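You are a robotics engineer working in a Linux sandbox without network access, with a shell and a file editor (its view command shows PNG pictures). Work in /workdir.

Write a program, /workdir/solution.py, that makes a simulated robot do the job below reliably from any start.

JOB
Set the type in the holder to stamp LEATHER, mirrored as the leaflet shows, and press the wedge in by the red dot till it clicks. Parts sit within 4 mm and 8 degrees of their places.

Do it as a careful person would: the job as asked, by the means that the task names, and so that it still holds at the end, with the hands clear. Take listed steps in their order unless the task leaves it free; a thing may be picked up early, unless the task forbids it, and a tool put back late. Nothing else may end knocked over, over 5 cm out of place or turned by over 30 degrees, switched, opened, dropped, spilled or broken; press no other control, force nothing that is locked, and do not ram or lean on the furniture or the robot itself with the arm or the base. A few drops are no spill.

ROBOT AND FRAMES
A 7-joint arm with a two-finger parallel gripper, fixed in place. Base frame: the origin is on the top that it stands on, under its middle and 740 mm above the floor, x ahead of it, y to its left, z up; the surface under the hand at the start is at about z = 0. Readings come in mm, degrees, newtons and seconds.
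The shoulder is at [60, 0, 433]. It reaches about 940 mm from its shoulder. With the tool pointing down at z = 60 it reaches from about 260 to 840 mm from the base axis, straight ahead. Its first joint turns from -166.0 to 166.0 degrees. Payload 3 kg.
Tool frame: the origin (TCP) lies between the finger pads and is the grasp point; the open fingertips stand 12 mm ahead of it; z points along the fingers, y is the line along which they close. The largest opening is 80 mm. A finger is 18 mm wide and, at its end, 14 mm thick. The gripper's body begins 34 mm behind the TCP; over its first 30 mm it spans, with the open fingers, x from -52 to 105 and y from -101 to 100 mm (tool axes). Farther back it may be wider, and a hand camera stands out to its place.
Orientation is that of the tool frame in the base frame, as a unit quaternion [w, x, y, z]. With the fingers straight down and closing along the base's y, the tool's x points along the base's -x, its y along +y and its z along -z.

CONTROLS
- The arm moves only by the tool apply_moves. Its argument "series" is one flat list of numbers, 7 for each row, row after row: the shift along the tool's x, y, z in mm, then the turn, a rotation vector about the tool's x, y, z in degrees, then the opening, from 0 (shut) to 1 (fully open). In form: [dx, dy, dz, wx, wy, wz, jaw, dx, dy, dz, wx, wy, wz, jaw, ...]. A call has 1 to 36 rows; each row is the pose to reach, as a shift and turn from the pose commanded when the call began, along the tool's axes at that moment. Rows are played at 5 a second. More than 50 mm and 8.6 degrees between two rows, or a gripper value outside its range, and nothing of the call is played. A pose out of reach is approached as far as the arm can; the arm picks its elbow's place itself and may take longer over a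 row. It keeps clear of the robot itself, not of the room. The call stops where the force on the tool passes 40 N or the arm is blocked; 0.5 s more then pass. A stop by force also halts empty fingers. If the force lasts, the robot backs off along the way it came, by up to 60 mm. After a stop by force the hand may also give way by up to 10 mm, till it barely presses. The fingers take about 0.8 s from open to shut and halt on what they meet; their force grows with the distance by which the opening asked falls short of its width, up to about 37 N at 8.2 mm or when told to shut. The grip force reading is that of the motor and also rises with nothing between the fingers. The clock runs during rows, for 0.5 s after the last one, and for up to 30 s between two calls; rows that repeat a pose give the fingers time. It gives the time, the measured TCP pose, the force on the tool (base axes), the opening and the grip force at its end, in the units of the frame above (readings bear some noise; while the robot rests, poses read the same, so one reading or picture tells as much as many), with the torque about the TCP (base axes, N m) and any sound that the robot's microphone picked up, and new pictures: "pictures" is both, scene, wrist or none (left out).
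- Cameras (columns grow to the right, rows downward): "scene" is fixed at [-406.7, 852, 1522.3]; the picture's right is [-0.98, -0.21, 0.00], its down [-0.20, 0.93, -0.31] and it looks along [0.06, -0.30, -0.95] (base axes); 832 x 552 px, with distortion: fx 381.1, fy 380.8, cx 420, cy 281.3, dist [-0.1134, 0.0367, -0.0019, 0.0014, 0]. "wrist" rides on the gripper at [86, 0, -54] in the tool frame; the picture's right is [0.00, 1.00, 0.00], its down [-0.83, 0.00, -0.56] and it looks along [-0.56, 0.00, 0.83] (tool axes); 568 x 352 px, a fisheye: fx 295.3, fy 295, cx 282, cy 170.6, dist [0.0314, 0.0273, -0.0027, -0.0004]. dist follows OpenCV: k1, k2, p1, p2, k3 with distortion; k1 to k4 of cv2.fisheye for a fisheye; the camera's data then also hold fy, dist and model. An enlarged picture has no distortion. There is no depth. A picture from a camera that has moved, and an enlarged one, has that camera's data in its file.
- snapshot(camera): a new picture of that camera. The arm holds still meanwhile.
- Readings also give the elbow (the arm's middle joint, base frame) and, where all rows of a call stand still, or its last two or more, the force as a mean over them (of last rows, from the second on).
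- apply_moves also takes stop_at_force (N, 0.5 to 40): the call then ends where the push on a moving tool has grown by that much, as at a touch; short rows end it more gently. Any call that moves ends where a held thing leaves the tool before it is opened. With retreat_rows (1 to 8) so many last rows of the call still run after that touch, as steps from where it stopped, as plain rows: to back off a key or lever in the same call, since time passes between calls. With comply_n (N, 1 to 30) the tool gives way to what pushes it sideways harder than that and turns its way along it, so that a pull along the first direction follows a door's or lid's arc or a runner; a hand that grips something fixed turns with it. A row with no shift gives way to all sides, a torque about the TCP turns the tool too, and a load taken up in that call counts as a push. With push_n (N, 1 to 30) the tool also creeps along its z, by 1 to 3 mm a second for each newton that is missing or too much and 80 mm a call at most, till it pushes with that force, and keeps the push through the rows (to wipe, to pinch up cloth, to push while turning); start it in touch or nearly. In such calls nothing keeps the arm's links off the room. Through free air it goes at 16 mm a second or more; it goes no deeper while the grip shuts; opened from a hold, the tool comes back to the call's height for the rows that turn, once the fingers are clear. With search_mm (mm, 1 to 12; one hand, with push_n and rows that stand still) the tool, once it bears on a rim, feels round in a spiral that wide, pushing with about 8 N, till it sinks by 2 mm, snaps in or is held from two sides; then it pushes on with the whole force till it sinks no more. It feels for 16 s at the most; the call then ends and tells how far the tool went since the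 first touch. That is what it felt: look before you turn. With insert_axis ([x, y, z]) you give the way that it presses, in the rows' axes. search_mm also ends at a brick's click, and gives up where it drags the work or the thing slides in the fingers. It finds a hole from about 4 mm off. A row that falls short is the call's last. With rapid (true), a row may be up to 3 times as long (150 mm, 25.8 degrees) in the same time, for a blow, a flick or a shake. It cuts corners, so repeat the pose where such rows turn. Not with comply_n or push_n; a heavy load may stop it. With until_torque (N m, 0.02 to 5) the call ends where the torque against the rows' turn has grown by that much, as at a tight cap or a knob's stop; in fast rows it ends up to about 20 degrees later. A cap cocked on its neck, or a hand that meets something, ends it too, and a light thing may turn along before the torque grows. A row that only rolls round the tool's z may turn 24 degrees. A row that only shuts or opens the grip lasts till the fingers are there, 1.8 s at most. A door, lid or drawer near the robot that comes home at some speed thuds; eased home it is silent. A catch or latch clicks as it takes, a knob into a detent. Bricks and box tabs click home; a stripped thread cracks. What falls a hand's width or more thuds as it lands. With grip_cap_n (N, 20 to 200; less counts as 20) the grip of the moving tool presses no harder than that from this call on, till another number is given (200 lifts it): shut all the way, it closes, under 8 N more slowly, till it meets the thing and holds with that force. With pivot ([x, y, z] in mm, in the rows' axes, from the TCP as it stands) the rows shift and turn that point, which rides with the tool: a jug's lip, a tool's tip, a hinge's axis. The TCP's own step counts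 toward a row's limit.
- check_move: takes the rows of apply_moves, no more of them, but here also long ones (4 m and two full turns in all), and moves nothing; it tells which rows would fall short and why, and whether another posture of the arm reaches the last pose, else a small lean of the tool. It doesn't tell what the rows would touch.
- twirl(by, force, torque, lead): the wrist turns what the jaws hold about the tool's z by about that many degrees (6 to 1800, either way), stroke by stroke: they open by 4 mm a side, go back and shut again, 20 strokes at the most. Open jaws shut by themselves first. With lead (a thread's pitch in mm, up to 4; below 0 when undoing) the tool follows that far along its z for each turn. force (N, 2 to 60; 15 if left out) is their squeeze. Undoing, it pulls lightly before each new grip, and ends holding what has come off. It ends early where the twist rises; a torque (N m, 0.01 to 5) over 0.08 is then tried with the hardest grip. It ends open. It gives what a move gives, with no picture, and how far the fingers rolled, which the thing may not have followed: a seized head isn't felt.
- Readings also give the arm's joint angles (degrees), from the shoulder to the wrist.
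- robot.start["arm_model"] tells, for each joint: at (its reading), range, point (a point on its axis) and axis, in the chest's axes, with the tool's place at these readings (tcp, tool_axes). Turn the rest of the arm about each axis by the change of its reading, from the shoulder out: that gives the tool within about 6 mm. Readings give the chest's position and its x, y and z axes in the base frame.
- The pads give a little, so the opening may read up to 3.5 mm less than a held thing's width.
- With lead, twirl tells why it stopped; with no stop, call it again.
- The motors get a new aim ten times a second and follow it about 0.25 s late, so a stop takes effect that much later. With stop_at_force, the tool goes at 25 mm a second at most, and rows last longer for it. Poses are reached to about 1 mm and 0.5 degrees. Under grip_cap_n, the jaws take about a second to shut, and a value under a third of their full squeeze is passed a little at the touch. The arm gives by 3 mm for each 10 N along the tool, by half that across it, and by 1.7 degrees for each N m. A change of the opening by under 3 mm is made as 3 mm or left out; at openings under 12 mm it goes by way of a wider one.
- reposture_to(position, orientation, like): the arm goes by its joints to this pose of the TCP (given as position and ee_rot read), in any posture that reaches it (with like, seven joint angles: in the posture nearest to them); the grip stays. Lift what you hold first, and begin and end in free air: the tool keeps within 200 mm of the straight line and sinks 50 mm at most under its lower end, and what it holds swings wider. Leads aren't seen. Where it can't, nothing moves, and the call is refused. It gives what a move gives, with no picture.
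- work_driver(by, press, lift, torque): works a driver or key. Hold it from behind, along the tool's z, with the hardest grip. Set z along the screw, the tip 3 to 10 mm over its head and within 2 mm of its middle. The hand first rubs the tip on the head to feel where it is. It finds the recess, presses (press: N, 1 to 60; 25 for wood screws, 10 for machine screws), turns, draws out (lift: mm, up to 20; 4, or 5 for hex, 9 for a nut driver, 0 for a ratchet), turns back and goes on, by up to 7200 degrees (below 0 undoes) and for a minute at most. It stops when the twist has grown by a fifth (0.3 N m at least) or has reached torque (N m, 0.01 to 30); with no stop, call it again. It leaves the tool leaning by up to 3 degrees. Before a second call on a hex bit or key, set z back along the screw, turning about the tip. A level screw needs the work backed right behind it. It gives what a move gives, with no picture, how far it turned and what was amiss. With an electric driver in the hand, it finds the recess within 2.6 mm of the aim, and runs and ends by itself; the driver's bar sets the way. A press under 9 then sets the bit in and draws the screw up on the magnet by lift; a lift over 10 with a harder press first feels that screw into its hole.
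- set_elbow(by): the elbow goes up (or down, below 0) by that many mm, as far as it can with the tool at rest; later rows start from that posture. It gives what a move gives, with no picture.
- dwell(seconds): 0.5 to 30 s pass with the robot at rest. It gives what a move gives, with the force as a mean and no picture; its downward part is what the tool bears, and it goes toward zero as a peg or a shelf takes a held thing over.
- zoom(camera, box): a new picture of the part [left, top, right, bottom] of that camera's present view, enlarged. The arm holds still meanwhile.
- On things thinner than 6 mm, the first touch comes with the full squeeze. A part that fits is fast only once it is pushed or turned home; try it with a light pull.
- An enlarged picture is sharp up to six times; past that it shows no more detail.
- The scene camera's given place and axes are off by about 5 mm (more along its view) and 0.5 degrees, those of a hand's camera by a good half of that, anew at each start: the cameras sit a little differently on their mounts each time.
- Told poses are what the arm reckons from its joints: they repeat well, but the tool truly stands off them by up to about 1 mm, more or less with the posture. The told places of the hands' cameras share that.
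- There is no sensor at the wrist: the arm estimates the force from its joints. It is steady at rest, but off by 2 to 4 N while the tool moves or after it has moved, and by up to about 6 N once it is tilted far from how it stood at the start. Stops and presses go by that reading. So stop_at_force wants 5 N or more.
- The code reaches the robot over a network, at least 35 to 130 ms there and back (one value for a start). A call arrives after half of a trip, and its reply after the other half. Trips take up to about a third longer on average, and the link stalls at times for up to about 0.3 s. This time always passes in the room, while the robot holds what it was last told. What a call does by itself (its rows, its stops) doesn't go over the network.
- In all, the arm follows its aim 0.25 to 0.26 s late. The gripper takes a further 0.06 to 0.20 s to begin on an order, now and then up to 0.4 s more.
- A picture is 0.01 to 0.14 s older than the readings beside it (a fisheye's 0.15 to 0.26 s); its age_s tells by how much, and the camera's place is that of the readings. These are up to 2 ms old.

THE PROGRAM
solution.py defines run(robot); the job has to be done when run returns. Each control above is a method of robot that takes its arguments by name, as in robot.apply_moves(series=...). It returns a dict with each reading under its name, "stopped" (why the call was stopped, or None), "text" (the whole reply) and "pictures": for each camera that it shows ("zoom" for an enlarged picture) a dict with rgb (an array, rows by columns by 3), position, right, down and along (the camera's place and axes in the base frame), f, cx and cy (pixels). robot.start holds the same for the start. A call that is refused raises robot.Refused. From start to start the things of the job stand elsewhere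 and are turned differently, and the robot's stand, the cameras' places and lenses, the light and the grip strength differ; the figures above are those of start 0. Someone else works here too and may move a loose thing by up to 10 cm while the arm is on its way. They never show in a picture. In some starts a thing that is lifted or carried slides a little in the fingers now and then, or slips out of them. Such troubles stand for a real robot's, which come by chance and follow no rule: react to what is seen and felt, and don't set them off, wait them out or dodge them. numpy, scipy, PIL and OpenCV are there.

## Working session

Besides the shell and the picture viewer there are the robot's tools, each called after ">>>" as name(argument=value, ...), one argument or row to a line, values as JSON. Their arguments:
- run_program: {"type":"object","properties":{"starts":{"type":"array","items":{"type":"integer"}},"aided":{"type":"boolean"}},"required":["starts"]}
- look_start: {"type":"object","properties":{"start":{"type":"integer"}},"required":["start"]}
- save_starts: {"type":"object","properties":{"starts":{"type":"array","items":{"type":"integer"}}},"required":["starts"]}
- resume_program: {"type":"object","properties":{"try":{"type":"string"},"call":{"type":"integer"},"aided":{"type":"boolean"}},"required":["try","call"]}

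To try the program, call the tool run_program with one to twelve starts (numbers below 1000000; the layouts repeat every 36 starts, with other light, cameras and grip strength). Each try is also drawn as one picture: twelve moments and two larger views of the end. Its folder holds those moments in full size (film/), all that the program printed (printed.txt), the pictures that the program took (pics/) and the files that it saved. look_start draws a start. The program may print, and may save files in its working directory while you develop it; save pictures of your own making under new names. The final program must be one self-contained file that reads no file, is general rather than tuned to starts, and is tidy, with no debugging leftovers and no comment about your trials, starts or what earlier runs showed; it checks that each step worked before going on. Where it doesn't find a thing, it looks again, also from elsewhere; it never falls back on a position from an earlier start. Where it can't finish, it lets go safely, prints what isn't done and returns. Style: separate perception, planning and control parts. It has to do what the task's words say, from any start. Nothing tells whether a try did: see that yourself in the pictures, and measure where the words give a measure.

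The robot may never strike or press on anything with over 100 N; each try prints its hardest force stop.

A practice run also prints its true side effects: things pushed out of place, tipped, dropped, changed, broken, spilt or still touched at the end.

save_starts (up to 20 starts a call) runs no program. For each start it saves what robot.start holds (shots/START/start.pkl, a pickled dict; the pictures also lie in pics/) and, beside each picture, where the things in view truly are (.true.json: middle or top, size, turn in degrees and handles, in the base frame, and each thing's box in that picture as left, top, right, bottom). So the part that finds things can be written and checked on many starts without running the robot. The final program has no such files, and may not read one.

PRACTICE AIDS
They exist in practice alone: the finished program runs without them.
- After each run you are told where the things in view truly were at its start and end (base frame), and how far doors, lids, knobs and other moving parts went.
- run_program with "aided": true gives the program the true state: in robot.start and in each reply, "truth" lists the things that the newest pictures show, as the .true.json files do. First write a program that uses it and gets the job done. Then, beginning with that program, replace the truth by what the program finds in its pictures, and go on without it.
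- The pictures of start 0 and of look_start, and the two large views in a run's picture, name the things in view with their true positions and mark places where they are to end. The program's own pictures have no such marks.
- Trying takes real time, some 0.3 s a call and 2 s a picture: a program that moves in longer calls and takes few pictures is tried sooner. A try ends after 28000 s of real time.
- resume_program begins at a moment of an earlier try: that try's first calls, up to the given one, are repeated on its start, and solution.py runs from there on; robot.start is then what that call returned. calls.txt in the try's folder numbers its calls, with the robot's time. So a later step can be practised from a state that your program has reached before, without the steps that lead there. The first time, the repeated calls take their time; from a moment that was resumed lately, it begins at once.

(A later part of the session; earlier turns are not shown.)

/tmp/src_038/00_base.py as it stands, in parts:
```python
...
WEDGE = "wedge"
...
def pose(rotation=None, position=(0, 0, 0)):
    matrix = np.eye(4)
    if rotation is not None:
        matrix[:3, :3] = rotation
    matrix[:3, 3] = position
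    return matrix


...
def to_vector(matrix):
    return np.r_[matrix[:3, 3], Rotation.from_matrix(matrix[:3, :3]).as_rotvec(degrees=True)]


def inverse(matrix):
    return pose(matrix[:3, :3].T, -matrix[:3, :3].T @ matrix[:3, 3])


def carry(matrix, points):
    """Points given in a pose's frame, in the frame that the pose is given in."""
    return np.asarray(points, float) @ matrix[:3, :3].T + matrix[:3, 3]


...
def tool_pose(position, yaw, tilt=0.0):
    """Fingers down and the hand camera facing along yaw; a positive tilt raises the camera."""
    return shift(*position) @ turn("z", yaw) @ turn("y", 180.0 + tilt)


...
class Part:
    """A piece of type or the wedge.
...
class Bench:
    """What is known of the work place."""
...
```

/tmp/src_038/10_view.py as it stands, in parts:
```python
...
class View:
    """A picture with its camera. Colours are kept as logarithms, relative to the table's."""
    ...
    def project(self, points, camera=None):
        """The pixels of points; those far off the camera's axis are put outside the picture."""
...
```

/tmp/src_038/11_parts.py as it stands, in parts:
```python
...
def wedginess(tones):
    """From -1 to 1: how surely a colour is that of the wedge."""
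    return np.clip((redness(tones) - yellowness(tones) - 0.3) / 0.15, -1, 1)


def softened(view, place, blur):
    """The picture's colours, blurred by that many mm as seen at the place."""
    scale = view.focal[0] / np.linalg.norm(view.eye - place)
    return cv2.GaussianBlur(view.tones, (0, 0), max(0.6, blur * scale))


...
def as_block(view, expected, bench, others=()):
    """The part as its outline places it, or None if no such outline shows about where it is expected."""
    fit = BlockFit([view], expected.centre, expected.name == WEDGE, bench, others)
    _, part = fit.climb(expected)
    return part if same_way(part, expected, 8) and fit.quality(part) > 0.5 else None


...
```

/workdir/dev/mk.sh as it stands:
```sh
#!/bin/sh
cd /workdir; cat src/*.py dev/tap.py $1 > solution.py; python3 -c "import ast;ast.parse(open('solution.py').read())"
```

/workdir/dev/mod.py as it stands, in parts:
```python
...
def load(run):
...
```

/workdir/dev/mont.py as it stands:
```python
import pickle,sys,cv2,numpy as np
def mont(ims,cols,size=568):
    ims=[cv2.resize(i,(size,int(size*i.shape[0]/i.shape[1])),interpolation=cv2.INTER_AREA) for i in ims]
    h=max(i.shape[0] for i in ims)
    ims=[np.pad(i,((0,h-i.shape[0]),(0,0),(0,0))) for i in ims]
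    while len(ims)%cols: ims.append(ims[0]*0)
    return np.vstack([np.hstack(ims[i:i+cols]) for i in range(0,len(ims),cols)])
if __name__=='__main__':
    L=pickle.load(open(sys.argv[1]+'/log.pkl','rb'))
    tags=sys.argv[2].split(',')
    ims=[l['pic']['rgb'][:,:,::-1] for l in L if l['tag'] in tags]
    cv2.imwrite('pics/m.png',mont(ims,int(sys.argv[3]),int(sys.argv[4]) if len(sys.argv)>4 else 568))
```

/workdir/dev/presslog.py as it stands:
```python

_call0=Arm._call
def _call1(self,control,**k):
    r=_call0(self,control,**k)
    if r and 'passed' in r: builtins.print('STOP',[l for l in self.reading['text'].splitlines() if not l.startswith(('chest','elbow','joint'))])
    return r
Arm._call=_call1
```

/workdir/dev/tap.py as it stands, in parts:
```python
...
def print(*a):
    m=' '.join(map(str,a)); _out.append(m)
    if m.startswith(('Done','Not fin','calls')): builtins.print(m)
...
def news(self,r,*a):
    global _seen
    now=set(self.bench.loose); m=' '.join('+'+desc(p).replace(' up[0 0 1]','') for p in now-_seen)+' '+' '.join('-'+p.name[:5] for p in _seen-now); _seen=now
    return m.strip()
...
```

View /workdir/pics/m.png

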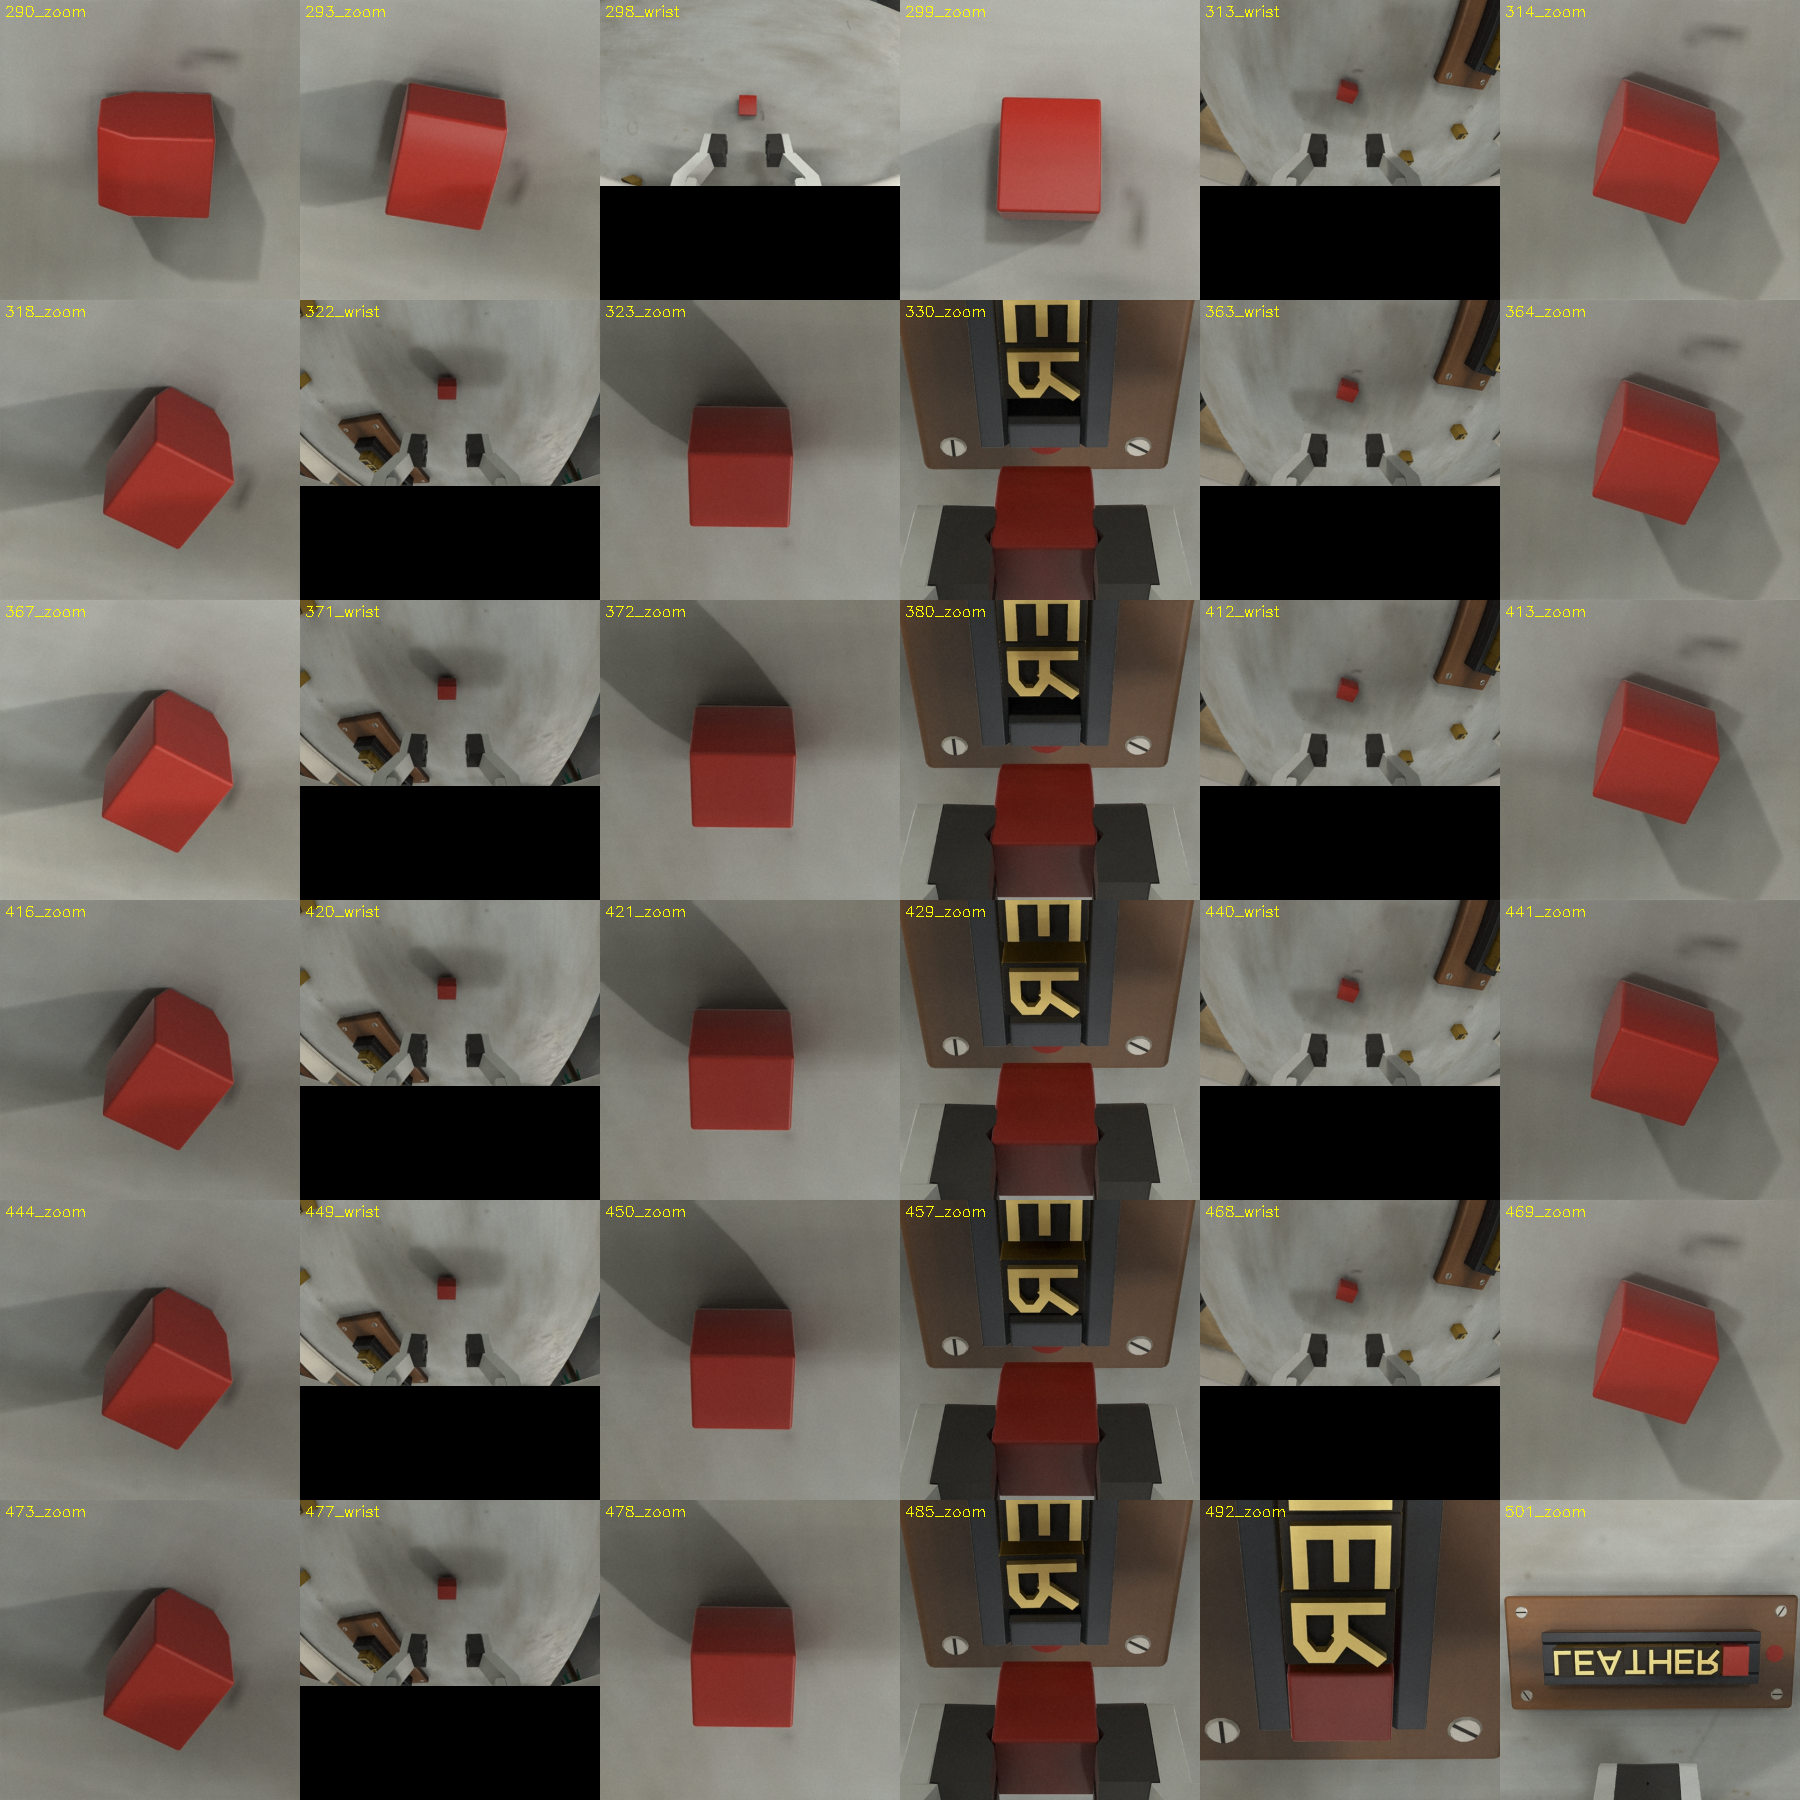

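```bash
cd /workdir && dev/mk.sh dev/presslog.py; echo ok
```

```text
ok
```

>>> run_program(
  starts=[166,164],
  aided=true,
)

```text
start 166: the program ran to its end; ended at 705 s after 479 calls; force stops 0; side effects: none; picture: runs/040_start166/film.png
truly, at the start (base frame, mm): letter l type middle [324.0, 65.0, 12.0], turned -159.0 degrees; letter e type middle [493.0, 26.0, 12.0], turned -153.0 degrees; letter a type middle [636.0, -168.0, 12.0], turned -174.0 degrees; letter t type middle [366.0, -54.0, 12.0], turned 117.0 degrees; letter h type middle [713.0, -502.0, 12.0], turned 59.0 degrees; letter e type middle [527.0, -407.0, 12.0], turned -10.0 degrees; letter r type middle [259.0, 121.0, 12.0], turned -120.0 degrees; locking wedge middle [754.0, -365.0, 8.0], turned -59.0 degrees; letter f type middle [318.0, 0.0, 12.0], turned -48.0 degrees; letter p type middle [672.0, -254.0, 12.0], turned -40.0 degrees; stamp leaflet middle [718.0, 34.0, 133.0], turned -44.0 degrees; letter k type middle [672.0, -353.0, 12.0], turned -51.0 degrees
truly, at the end (base frame, mm): letter l type middle [547.0, -200.0, 36.0], turned -45.0 degrees; letter e type middle [495.0, -149.0, 36.0], turned -45.0 degrees; letter a type middle [527.0, -180.0, 36.0], turned -45.0 degrees; letter t type middle [516.0, -169.0, 36.0], turned -45.0 degrees; letter h type middle [505.0, -159.0, 36.0], turned 135.0 degrees; letter e type middle [538.0, -191.0, 36.0], turned -45.0 degrees; letter r type middle [485.0, -138.0, 36.0], turned -45.0 degrees; locking wedge middle [473.0, -126.0, 35.0], turned -45.0 degrees; letter p type middle [672.0, -254.0, 12.0], turned -40.0 degrees; stamp leaflet middle [718.0, 34.0, 133.0], turned -44.0 degrees; letter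 k type middle [672.0, -353.0, 12.0], turned -51.0 degrees; letter f type middle [318.0, 0.0, 12.0], turned -48.0 degrees
Done: the line is set for LEATHER, mirrored, and the wedge has clicked.
calls 479 pics 111 t 705.1 cpu 55 setbacks 6 slips 0 refusals 0

start 164: the program ran to its end; ended at 420 s after 299 calls; force stops 0; side effects: none; picture: runs/040_start164/film.png
truly, at the start (base frame, mm): letter l type middle [328.0, -89.0, 12.0], turned -76.0 degrees; letter e type middle [337.0, -15.0, 12.0], turned -58.0 degrees; letter a type middle [690.0, -86.0, 12.0], turned -44.0 degrees; letter t type middle [279.0, -228.0, 12.0], turned -9.0 degrees; letter h type middle [717.0, -302.0, 12.0], turned 141.0 degrees; letter e type middle [652.0, -191.0, 12.0], turned -29.0 degrees; letter r type middle [55.0, -228.0, 12.0], turned 21.0 degrees; locking wedge middle [714.0, -224.0, 8.0], turned -6.0 degrees; letter f type middle [225.0, -175.0, 12.0], turned -3.0 degrees
truly, at the end (base frame, mm): letter l type middle [528.0, -155.0, 36.0], turned 0.0 degrees; letter e type middle [455.0, -155.0, 36.0], turned 0.0 degrees; letter a type middle [500.0, -155.0, 36.0], turned 0.0 degrees; letter t type middle [485.0, -155.0, 36.0], turned 0.0 degrees; letter h type middle [470.0, -155.0, 36.0], turned 180.0 degrees; letter e type middle [515.0, -155.0, 36.0], turned 0.0 degrees; letter r type middle [440.0, -155.0, 36.0], turned -1.0 degrees; locking wedge middle [424.0, -155.0, 35.0], turned 0.0 degrees; letter p type middle [655.0, -105.0, 12.0], turned 5.0 degrees; stamp leaflet middle [586.0, 83.0, 133.0], turned 2.0 degrees; letter k type middle [725.0, -175.0, 12.0], turned -6.0 degrees; letter f type middle [225.0, -175.0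, 12.0], turned -3.0 degrees
Done: the line is set for LEATHER, mirrored, and the wedge has clicked.
calls 299 pics 75 t 420.1 cpu 36 setbacks 1 slips 0 refusals 1
```

```bash
cd /workdir && grep -v REFUSED runs/040_start166/trace.txt | sed 's/stopped in row \([0-9]*\): the force on the tool cha[a-z]*/touch\1/; s/ up\[0 0 1\]//g; s/  */ /g' | cut -c1-170 | sed -n '/carry R/,$p' | head -120; python3 - <<'E'
import pickle,numpy as np
d=pickle.load(open('/workdir/runs/040_start166/log.pkl','rb'))
print(d['holder'])
for e in d['log']:
    if 'insert' in e['tag']:
        print(e['n'],e['tag'][-30:],e['pos'],[(t['name'][7],t['centre'],t['yaw'],t['tilt']) for t in e['truth'] if t['name'].startswith(('letter r','lock'))])
E
```

```text
#188 t=268 carry R[259 121 12] yaw-120 LINE tilt -0->-0 cost 4.6 to [ 483.7 -138.2 46.5]
 check -> R[260 121 12] yaw-120 moved [ 0.5 -0.6 0. ]
 seen R None
 channel -0.15
 #202 t=292 move [-40.9 0.3 59.3] F [0.8 0.1 2. ] w 17.0 []
 #203 t=296 move [-40.7 0.5 46.4] F [-0.4 -0.9 3. ] w 17.0 touch11 []
 #205 t=299 move [-36.7 0.5 47.1] F [-2.9 -0.1 1.4] w 17.0 touch9 []
 read_line -> [0, 1, 2, 3, 4, 5, 6] of 7
#213 t=307 examine wedge[ 754 -367 10]?
 scan -> +wedge[ 752 -365 10]? -wedge
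 examine -> +wedge[ 754 -366 8] up[1 0 0] yaw121 -wedge TRUE {'name': 'locking wedge', 'centre': [754.0, -365.0, 8.0], 'size': [16.0, 18.0, 21.0], 'yaw': -59.0, 'tilt': 9
#223 t=324 carry wedge[ 754 -366 8] up[1 0 0] yaw121 table tilt -10->-10 cost 12.6 to [ 497.2 -343.1 15.6]
 check -> wedge[ 754 -366 8] up[1 0 0] yaw121 moved [0. 0. 0.]
 #235 t=356 move [ 118.4 -135.3 15.8] F [-0.6 0.8 3.8] w 20.0 touch7 []
#237 t=358 examine wedge[ 498 -344 8]?
 scan -> +wedge[ 497 -344 10]?
 examine -> +wedge[ 498 -345 8] up[1 0 0] yaw49 -wedge TRUE {'name': 'locking wedge', 'centre': [498.0, -344.0, 8.0], 'size': [16.0, 18.0, 21.0], 'yaw': -130.0, 'tilt': 9
#247 t=373 carry wedge[ 498 -345 8] up[1 0 0] yaw49 table tilt 49->-35 cost 5.5 to [ 503.8 -353.6 20.4]
 check -> wedge[ 498 -345 8] up[1 0 0] yaw49 moved [0. 0. 0.]
 #261 t=402 move [ 131. -137.6 19.2] F [ 0. -0.1 2.6] w 17.3 touch9 []
#263 t=405 examine wedge[ 499 -345 11]?
 scan -> +wedge[ 501 -348 10]?
 examine -> +wedge[ 500 -346 10] yaw120 -wedge TRUE {'name': 'locking wedge', 'centre': [500.0, -345.0, 11.0], 'size': [16.0, 18.0, 21.0], 'yaw': -61.0, 'tilt': 0, 'foot_
#270 t=415 carry wedge[ 500 -346 10] yaw120 LINE tilt -0->-0 cost 1.2 to [ 473.1 -127.6 46.5]
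 check -> wedge[ 500 -346 10] yaw120 moved [0. 0. 0.]
 seen wedge None
 channel 0.01
 #284 t=432 move [-50.7 0.1 59.8] F [-1. 1. 2.7] w 17.0 []
 #285 t=434 move [-50.8 0.3 58.3] F [-0.7 1.1 1.7] w 17.0 touch3 []
 #287 t=435 move [-50.7 1. 59.4] F [-1.4 0.6 -0.4] w 17.0 []
 #288 t=436 move [-50.8 1.4 58.2] F [-0.9 1.1 1. ] w 17.0 touch3 []
 #290 t=438 move [-50.5 -0.2 59.3] F [-3. 1.9 0.6] w 17.0 []
 #291 t=439 move [-50.7 -0.2 58.2] F [-1.7 0.6 0.9] w 17.0 touch4 []
 #293 t=441 move [-50.7 1.5 59.3] F [-2.1 -0.9 -0.4] w 17.0 []
 #294 t=442 move [-50.8 1.7 58.1] F [-1.8 -0.4 0.9] w 17.0 touch4 []
 #296 t=444 move [-50.7 -1.6 59. ] F [-2.8 2.3 -0.2] w 17.0 []
 #297 t=445 move [-50.9 -1.6 58.1] F [-1.6 0.8 0.6] w 17.0 touch4 []
 #299 t=446 move [-50.5 2.6 59.8] F [-2.4 -0.7 -0.3] w 17.0 []
 #300 t=448 move [-50.8 2.5 58.3] F [-2.2 -0.2 1. ] w 17.0 touch4 []
 #302 t=449 move [-50.5 -1.6 59.3] F [-1.8 2.3 0. ] w 17.0 []
 #303 t=451 move [-50.8 -1.6 58.1] F [-1.1 0.6 1.7] w 17.0 touch4 []
Trying again: the wedge did not go into the channel.
#305 t=452 unload 
 #308 t=461 move [ 118.9 -134.9 22.8] F [-0.1 1.7 2.3] w 17.0 touch7 []
#310 t=464 examine wedge[ 498 -344 10]?
 scan -> +wedge[ 500 -346 10]?
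 examine -> +wedge[ 498 -344 10] yaw121 -wedge TRUE {'name': 'locking wedge', 'centre': [498.0, -343.0, 11.0], 'size': [16.0, 18.0, 21.0], 'yaw': -60.0, 'tilt': 0, 'foot_
#317 t=474 carry wedge[ 498 -344 10] yaw121 LINE tilt -0->-0 cost 1.2 to [ 473.1 -127.6 46.5]
 check -> wedge[ 498 -344 10] yaw121 moved [0. 0. 0.]
 seen wedge None
 channel -0.01
 #331 t=491 move [-50. 0.3 70.1] F [-0.6 0.8 4.8] w 17.0 touch5 []
Trying again: the wedge met something over the channel.
#332 t=492 unload 
 #335 t=498 move [ 118.7 -134.8 22.7] F [0.1 0.8 4. ] w 17.0 touch8 []
#337 t=501 examine wedge[ 498 -344 10]?
 scan -> +wedge[ 500 -346 10]?
 examine -> +wedge[ 498 -344 10] yaw120 -wedge TRUE {'name': 'locking wedge', 'centre': [498.0, -343.0, 11.0], 'size': [16.0, 18.0, 21.0], 'yaw': -60.0, 'tilt': 0, 'foot_
#344 t=511 carry wedge[ 498 -344 10] yaw120 LINE tilt -0->-0 cost 1.2 to [ 473.1 -127.6 46.5]
 check -> wedge[ 498 -344 10] yaw120 moved [0. 0. 0.]
 seen wedge None
 channel -0.02
 #358 t=528 move [-49.7 0.1 70. ] F [-1.2 1.1 1.9] w 17.0 touch5 []
Trying again: the wedge met something over the channel.
#359 t=529 unload 
 #362 t=536 move [ 118.4 -134.6 22.6] F [-0.5 1.8 2.6] w 17.0 touch8 []
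#364 t=539 examine wedge[ 498 -344 10]?
 scan -> +wedge[ 499 -346 10]?
 examine -> +wedge[ 498 -344 10] yaw121 -wedge TRUE {'name': 'locking wedge', 'centre': [498.0, -343.0, 11.0], 'size': [16.0, 18.0, 21.0], 'yaw': -60.0, 'tilt': 0, 'foot_
#371 t=549 carry wedge[ 498 -344 10] yaw121 LINE tilt -0->-0 cost 1.2 to [ 473.1 -127.6 46.5]
 check -> wedge[ 498 -344 10] yaw121 moved [0. 0. 0.]
 seen wedge None
 channel -0.13
 #385 t=566 move [-48.8 0.3 69.3] F [-0.4 0.5 2.1] w 17.0 touch5 []
Trying again: the wedge met something over the channel.
#386 t=567 unload 
 #389 t=575 move [ 118.7 -134.3 22.2] F [-0.2 0.2 1.7] w 17.0 touch8 []
#391 t=578 examine wedge[ 498 -344 10]?
 scan -> +wedge[ 500 -346 10]?
 examine -> +wedge[ 498 -344 10] yaw120 -wedge TRUE {'name': 'locking wedge', 'centre': [498.0, -343.0, 11.0], 'size': [16.0, 18.0, 21.0], 'yaw': -60.0, 'tilt': 0, 'foot_
#398 t=588 carry wedge[ 498 -344 10] yaw120 LINE tilt -0->-0 cost 1.2 to [ 473.1 -127.6 46.5]
 check -> wedge[ 498 -344 10] yaw120 moved [0. 0. 0.]
 seen wedge None
 channel 0.04
 #412 t=605 move [-50.7 1. 69.7] F [-0.6 0.4 1.1] w 17.0 touch5 []
Trying again: the wedge met something over the channel.
#413 t=606 unload 
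 #416 t=612 move [ 118.7 -134.6 22.6] F [-0.6 0.1 1.5] w 17.0 touch7 []
#418 t=615 examine wedge[ 498 -344 10]?
 scan -> +wedge[ 500 -346 10]?
 examine -> +wedge[ 498 -344 10] yaw121 -wedge TRUE {'name': 'locking wedge', 'centre': [498.0, -344.0, 11.0], 'size': [16.0, 18.0, 21.0], 'yaw': -60.0, 'tilt': 0, 'foot_
#425 t=625 carry wedge[ 498 -344 10] yaw121 LINE tilt -0->-0 cost 1.2 to [ 473.1 -127.6 46.5]
 check -> wedge[ 498 -344 10] yaw121 moved [0. 0. 0.]
 seen wedge None
 channel -0.06
 #439 t=642 move [-51. 0.3 68.9] F [-0.4 -0.3 -0.2] w 17.0 touch5 []
Trying again: the wedge met something over the channel.
#440 t=643 unload 
 #443 t=650 move [ 118.9 -134.6 23.4] F [ 0.1 -0.8 1.5] w 17.0 touch8 []
#445 t=653 examine wedge[ 498 -344 10]?
 scan -> +wedge[ 500 -346 10]?
 examine -> +wedge[ 498 -344 10] yaw121 -wedge TRUE {'name': 'locking wedge', 'centre': [498.0, -343.0, 11.0], 'size': [16.0, 18.0, 21.0], 'yaw': -60.0, 'tilt': 0, 'foot_
#452 t=663 carry wedge[ 498 -344 10] yaw121 LINE tilt -0->-0 cost 1.2 to [ 473.1 -127.6 46.5]
 check -> wedge[ 498 -344 10] yaw121 moved [0. 0. 0.]
 seen wedge None
 channel 0.08
 #466 t=682 move [-51.2 0.7 59.2] F [1.3 0.9 1.4] w 17.0 []
 #467 t=684 move [-52.2 0.7 47.9] F [-3.1 0.1 2.5] w 17.0 touch11 []
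#471 t=688 press_wedge 
 #472 t=689 set_opening [-51. 0.1 85.8] F [-0.5 0.4 0.4] w 0.0 []
 #474 t=696 move [-53.7 -0.4 65. ] F [-1.1 0.4 3. ] w 0.0 []
 #475 t=701 move [-53.4 -0.2 57.5] F [-1.4 1. 2.8] w 0.0 touch21 ['heard: snap']
 #476 t=702 move [-53.9 -0.4 94.5] F [ 0.5 -0.5 0.2] w 0.0 []
 read_line -> [0, 1, 2, 3, 4, 5, 6, 7] of 8
Done: the line is set for LEATHER, mirrored, and the wedge has clicked.
calls 479 pics 111 t 705.1 cpu 55 setbacks 6 slips 0 refusals 0
[[   0.7061115     0.70810066    0.          509.08813117]
 [  -0.70810066    0.7061115     0.         -163.66815757]
 [   0.            0.            1.            0.        ]
 [   0.            0.            0.            1.        ]]
60 liver/_insert/_sight_insertion [544.2, -199.3, 84.7] [('r', [259.0, 121.0, 12.0], -120.0, 0), (' ', [754.0, -365.0, 8.0], -59.0, 90)]
69 carry/_deliver/_insert [544.4, -197.6, 84.9] [('r', [259.0, 121.0, 12.0], -120.0, 0), (' ', [754.0, -365.0, 8.0], -59.0, 90)]
81 liver/_insert/_sight_insertion [535.4, -190.0, 84.8] [('r', [259.0, 121.0, 12.0], -120.0, 0), (' ', [754.0, -365.0, 8.0], -59.0, 90)]
90 carry/_deliver/_insert [536.2, -189.7, 86.1] [('r', [259.0, 121.0, 12.0], -120.0, 0), (' ', [754.0, -365.0, 8.0], -59.0, 90)]
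102 liver/_insert/_sight_insertion [526.5, -180.3, 84.8] [('r', [259.0, 121.0, 12.0], -120.0, 0), (' ', [754.0, -365.0, 8.0], -59.0, 90)]
111 carry/_deliver/_insert [525.2, -178.6, 86.0] [('r', [259.0, 121.0, 12.0], -120.0, 0), (' ', [754.0, -365.0, 8.0], -59.0, 90)]
123 liver/_insert/_sight_insertion [514.0, -168.6, 84.4] [('r', [259.0, 121.0, 12.0], -120.0, 0), (' ', [754.0, -365.0, 8.0], -59.0, 90)]
132 carry/_deliver/_insert [515.5, -168.6, 84.9] [('r', [259.0, 121.0, 12.0], -120.0, 0), (' ', [754.0, -365.0, 8.0], -59.0, 90)]
158 liver/_insert/_sight_insertion [503.7, -159.2, 84.2] [('r', [259.0, 121.0, 12.0], -120.0, 0), (' ', [754.0, -365.0, 8.0], -59.0, 90)]
167 carry/_deliver/_insert [504.6, -158.4, 85.6] [('r', [259.0, 121.0, 12.0], -120.0, 0), (' ', [754.0, -365.0, 8.0], -59.0, 90)]
179 liver/_insert/_sight_insertion [493.5, -147.7, 84.7] [('r', [259.0, 121.0, 12.0], -120.0, 0), (' ', [754.0, -365.0, 8.0], -59.0, 90)]
188 carry/_deliver/_insert [493.4, -146.8, 85.5] [('r', [259.0, 121.0, 12.0], -120.0, 0), (' ', [754.0, -365.0, 8.0], -59.0, 90)]
200 liver/_insert/_sight_insertion [483.7, -138.4, 84.3] [('r', [485.0, -139.0, 74.0], -45.0, 0), (' ', [754.0, -365.0, 8.0], -59.0, 90)]
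209 carry/_deliver/_insert [483.7, -137.5, 84.7] [('r', [485.0, -138.0, 36.0], -45.0, 0), (' ', [754.0, -365.0, 8.0], -59.0, 90)]
282 liver/_insert/_sight_insertion [473.0, -127.2, 84.3] [('r', [485.0, -138.0, 36.0], -45.0, 0), (' ', [474.0, -128.0, 72.0], -45.0, 0)]
329 liver/_insert/_sight_insertion [473.0, -127.8, 84.9] [('r', [482.0, -136.0, 36.0], -46.0, 0), (' ', [474.0, -128.0, 73.0], -46.0, 0)]
356 liver/_insert/_sight_insertion [473.4, -127.5, 84.5] [('r', [482.0, -136.0, 36.0], -46.0, 0), (' ', [474.0, -128.0, 73.0], -45.0, 0)]
383 liver/_insert/_sight_insertion [473.3, -127.3, 84.8] [('r', [482.0, -136.0, 36.0], -46.0, 0), (' ', [474.0, -127.0, 73.0], -45.0, 0)]
410 liver/_insert/_sight_insertion [473.4, -127.5, 84.4] [('r', [483.0, -136.0, 36.0], -46.0, 0), (' ', [474.0, -128.0, 73.0], -45.0, 0)]
437 liver/_insert/_sight_insertion [473.0, -127.6, 84.8] [('r', [483.0, -136.0, 36.0], -46.0, 0), (' ', [474.0, -128.0, 72.0], -45.0, 1)]
464 liver/_insert/_sight_insertion [473.3, -128.4, 84.2] [('r', [484.0, -137.0, 36.0], -45.0, 0), (' ', [474.0, -129.0, 72.0], -45.0, 0)]
471 carry/_deliver/_insert [473.2, -127.4, 85.8] [('r', [485.0, -138.0, 36.0], -45.0, 0), (' ', [473.0, -126.0, 36.0], -45.0, 0)]
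```

```bash
cd /workdir && cat dev/mod.py; cat > dev/t34.py <<'E'
import sys,glob,pickle
sys.path.insert(0,'/workdir/dev')
exec(''.join(open(f).read() for f in sorted(glob.glob('/workdir/src/*.py'))))
np.set_printoptions(suppress=True,precision=1,linewidth=200)
ims=[]
for r in sys.argv[1:]:
    try: d=pickle.load(open(f'/workdir/runs/{r}/log.pkl','rb'))
    except Exception: continue
    b=Bench(holder=d['holder'],leaflet=d['leaflet'])
    for e in d['log']:
        if '_sight' not in e['tag']: continue
        T=pose(Rotation.from_quat(np.roll(e['rot'],-1)).as_matrix(),e['pos'])
        loc=inverse(b.holder)@T
        if loc[0,3]>-45: continue
        p=dict(e['pic']); p['rgb']=cv2.imdecode(p['rgb'],1)
        v=View(p,d['mount'],d['white'])
        yaw=0 if loc[0,0]<0 else 180
        hold=tool_pose((-1.5,0,22.5),yaw)
        ex=Part(WEDGE,T@inverse(hold),16)
        s=as_block(v,ex,b)
        print(r,e['n'],yaw,None if s is None else to_vector(inverse(ex.pose)@s.pose)[[0,1,5]])
        im=p['rgb'][...,::-1].copy()
        red=wedginess(softened(v,ex.centre,.25))>0
        cs,_=cv2.findContours(np.uint8(red),cv2.RETR_LIST,cv2.CHAIN_APPROX_NONE); cv2.drawContours(im,cs,-1,(255,255,255),1)
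        for q,c in ((ex,(0,255,0)),(s,(255,255,0))):
            if q is not None: cv2.polylines(im,[cv2.convexHull(np.int32(v.project(carry(q.pose,q.outline))))],True,c,1)
        ims.append(cv2.resize(im,(400,400),interpolation=cv2.INTER_AREA))
ims=ims[:16]
while len(ims)%4: ims.append(ims[0]*0)
cv2.imwrite('/workdir/pics/m.png',np.vstack([np.hstack(ims[i:i+4]) for i in range(0,len(ims),4)]))
E
python3 dev/t34.py 040_start166 040_start164 $(cd runs; ls -d 033_* 037_*)
```

```text
import glob,sys,pickle,time,json
sys.path.insert(0,'/workdir/dev')
from mont import mont
exec(compile(''.join(open(f).read() for f in sorted(glob.glob('/workdir/src/*.py'))),'/workdir/pics/all.py','exec'))
open('/workdir/pics/all.py','w').write(''.join(open(f).read() for f in sorted(glob.glob('/workdir/src/*.py'))))
np.set_printoptions(suppress=True,precision=2,linewidth=200)
def start(s): return pickle.load(open(f'/workdir/shots/{s}/start.pkl','rb'))
def things(s):
    th={}
    for c in ('scene','wrist'):
        for t in json.load(open(f'/workdir/shots/{s}/pics/000_{c}.true.json'))['things']: th[(t['name'],tuple(t['centre']))]=t
    return list(th.values())
def xyy(T): return np.array([T[0,3],T[1,3],heading(T[:3,0])])
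def show(ims,cols,size): cv2.imwrite('/workdir/pics/m.png',mont([np.ascontiguousarray(i[...,::-1]) for i in ims],cols,size))

def load(run):
    d=pickle.load(open(sorted(glob.glob(f'/workdir/runs/{run}*/log.pkl'),key=len)[0],'rb'))
    for e in d['log']:
        if e['pic']['rgb'].ndim<3: e['pic']['rgb']=cv2.imdecode(e['pic']['rgb'],1)
    d['by']={e.get('n'):e for e in d['log']}
    d['view']=lambda n:View(d['by'][n]['pic'],d['mount'],d['white'])
    d['bench']=Bench(d['holder'],d['leaflet'])
    if 'loose' in d:
        d['full']=Bench(d['holder'],d['leaflet'],10.0,[Part(**p) for p in d['loose']],[Part(**p) for p in d['line']],d['table_points']); d['planner']=Planner(Chain(d['start']),d['full']); d['planner'].failed=d['failed']
    return d
def overlay(v,parts):
    im=v.rgb.copy()
    for p,col in zip(parts,[(0,255,0),(0,255,255),(255,0,255)]*9):
        if p is None: continue
        P=p.outline; H=ConvexHull(P); px=v.project(carry(p.pose,P))
        for k,nb in enumerate(H.neighbors):
            for j,m in enumerate(nb):
                if H.equations[k,:3]@H.equations[m,:3]<.99:
                    a,b=np.delete(H.simplices[k],j); cv2.line(im,tuple(map(int,px[a])),tuple(map(int,px[b])),col,1,cv2.LINE_AA)
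        cv2.circle(im,tuple(map(int,v.project(carry(p.pose,(0,0,p.size[2]))))),5,col,2)
    return im
040_start166 282 180 [-1.9 -0.3 -4.6]
040_start166 329 180 [-1.1 -0.2 -6. ]
040_start166 356 180 [-2.1 -0.4 -4.6]
040_start166 383 180 [-2.4 -0.3 -4.6]
040_start166 410 180 [-1.  -0.8  2.6]
040_start166 437 180 [-0.6 -0.2 -4.6]
040_start166 464 180 [-1.  -0.5  1.6]
040_start164 284 0 [-0.   0.6 -2.2]
033_start122 240 0 [ 0.5 -0.8 -1. ]
033_start123 474 0 [ 0.3 -0.   2.4]
033_start124 315 180 [ 2.1  0.6 -2.6]
033_start125 258 0 [ 1.9  0.2 -3. ]
033_start126 288 180 [-1.7  0.6 -2.6]
033_start126 335 180 [-0.6  0.3  5. ]
033_start127 351 180 [-0.9  0.3  4.6]
033_start128 290 0 [ 0.3  0.3 -3.2]
033_start129 267 0 [ 1.7 -0.9 -2.6]
033_start130 284 180 [-0.2  0.2  2.6]
033_start131 600 0 [ 0.4 -0.9 -2.6]
033_start132 272 0 [ 1.5 -1.3 -4. ]
033_start134 359 180 [0.4 1.2 2.4]
037_start124 285 180 [ 1.1  0.6 -3.6]
037_start144 307 180 [-1.   0.   3.5]
```

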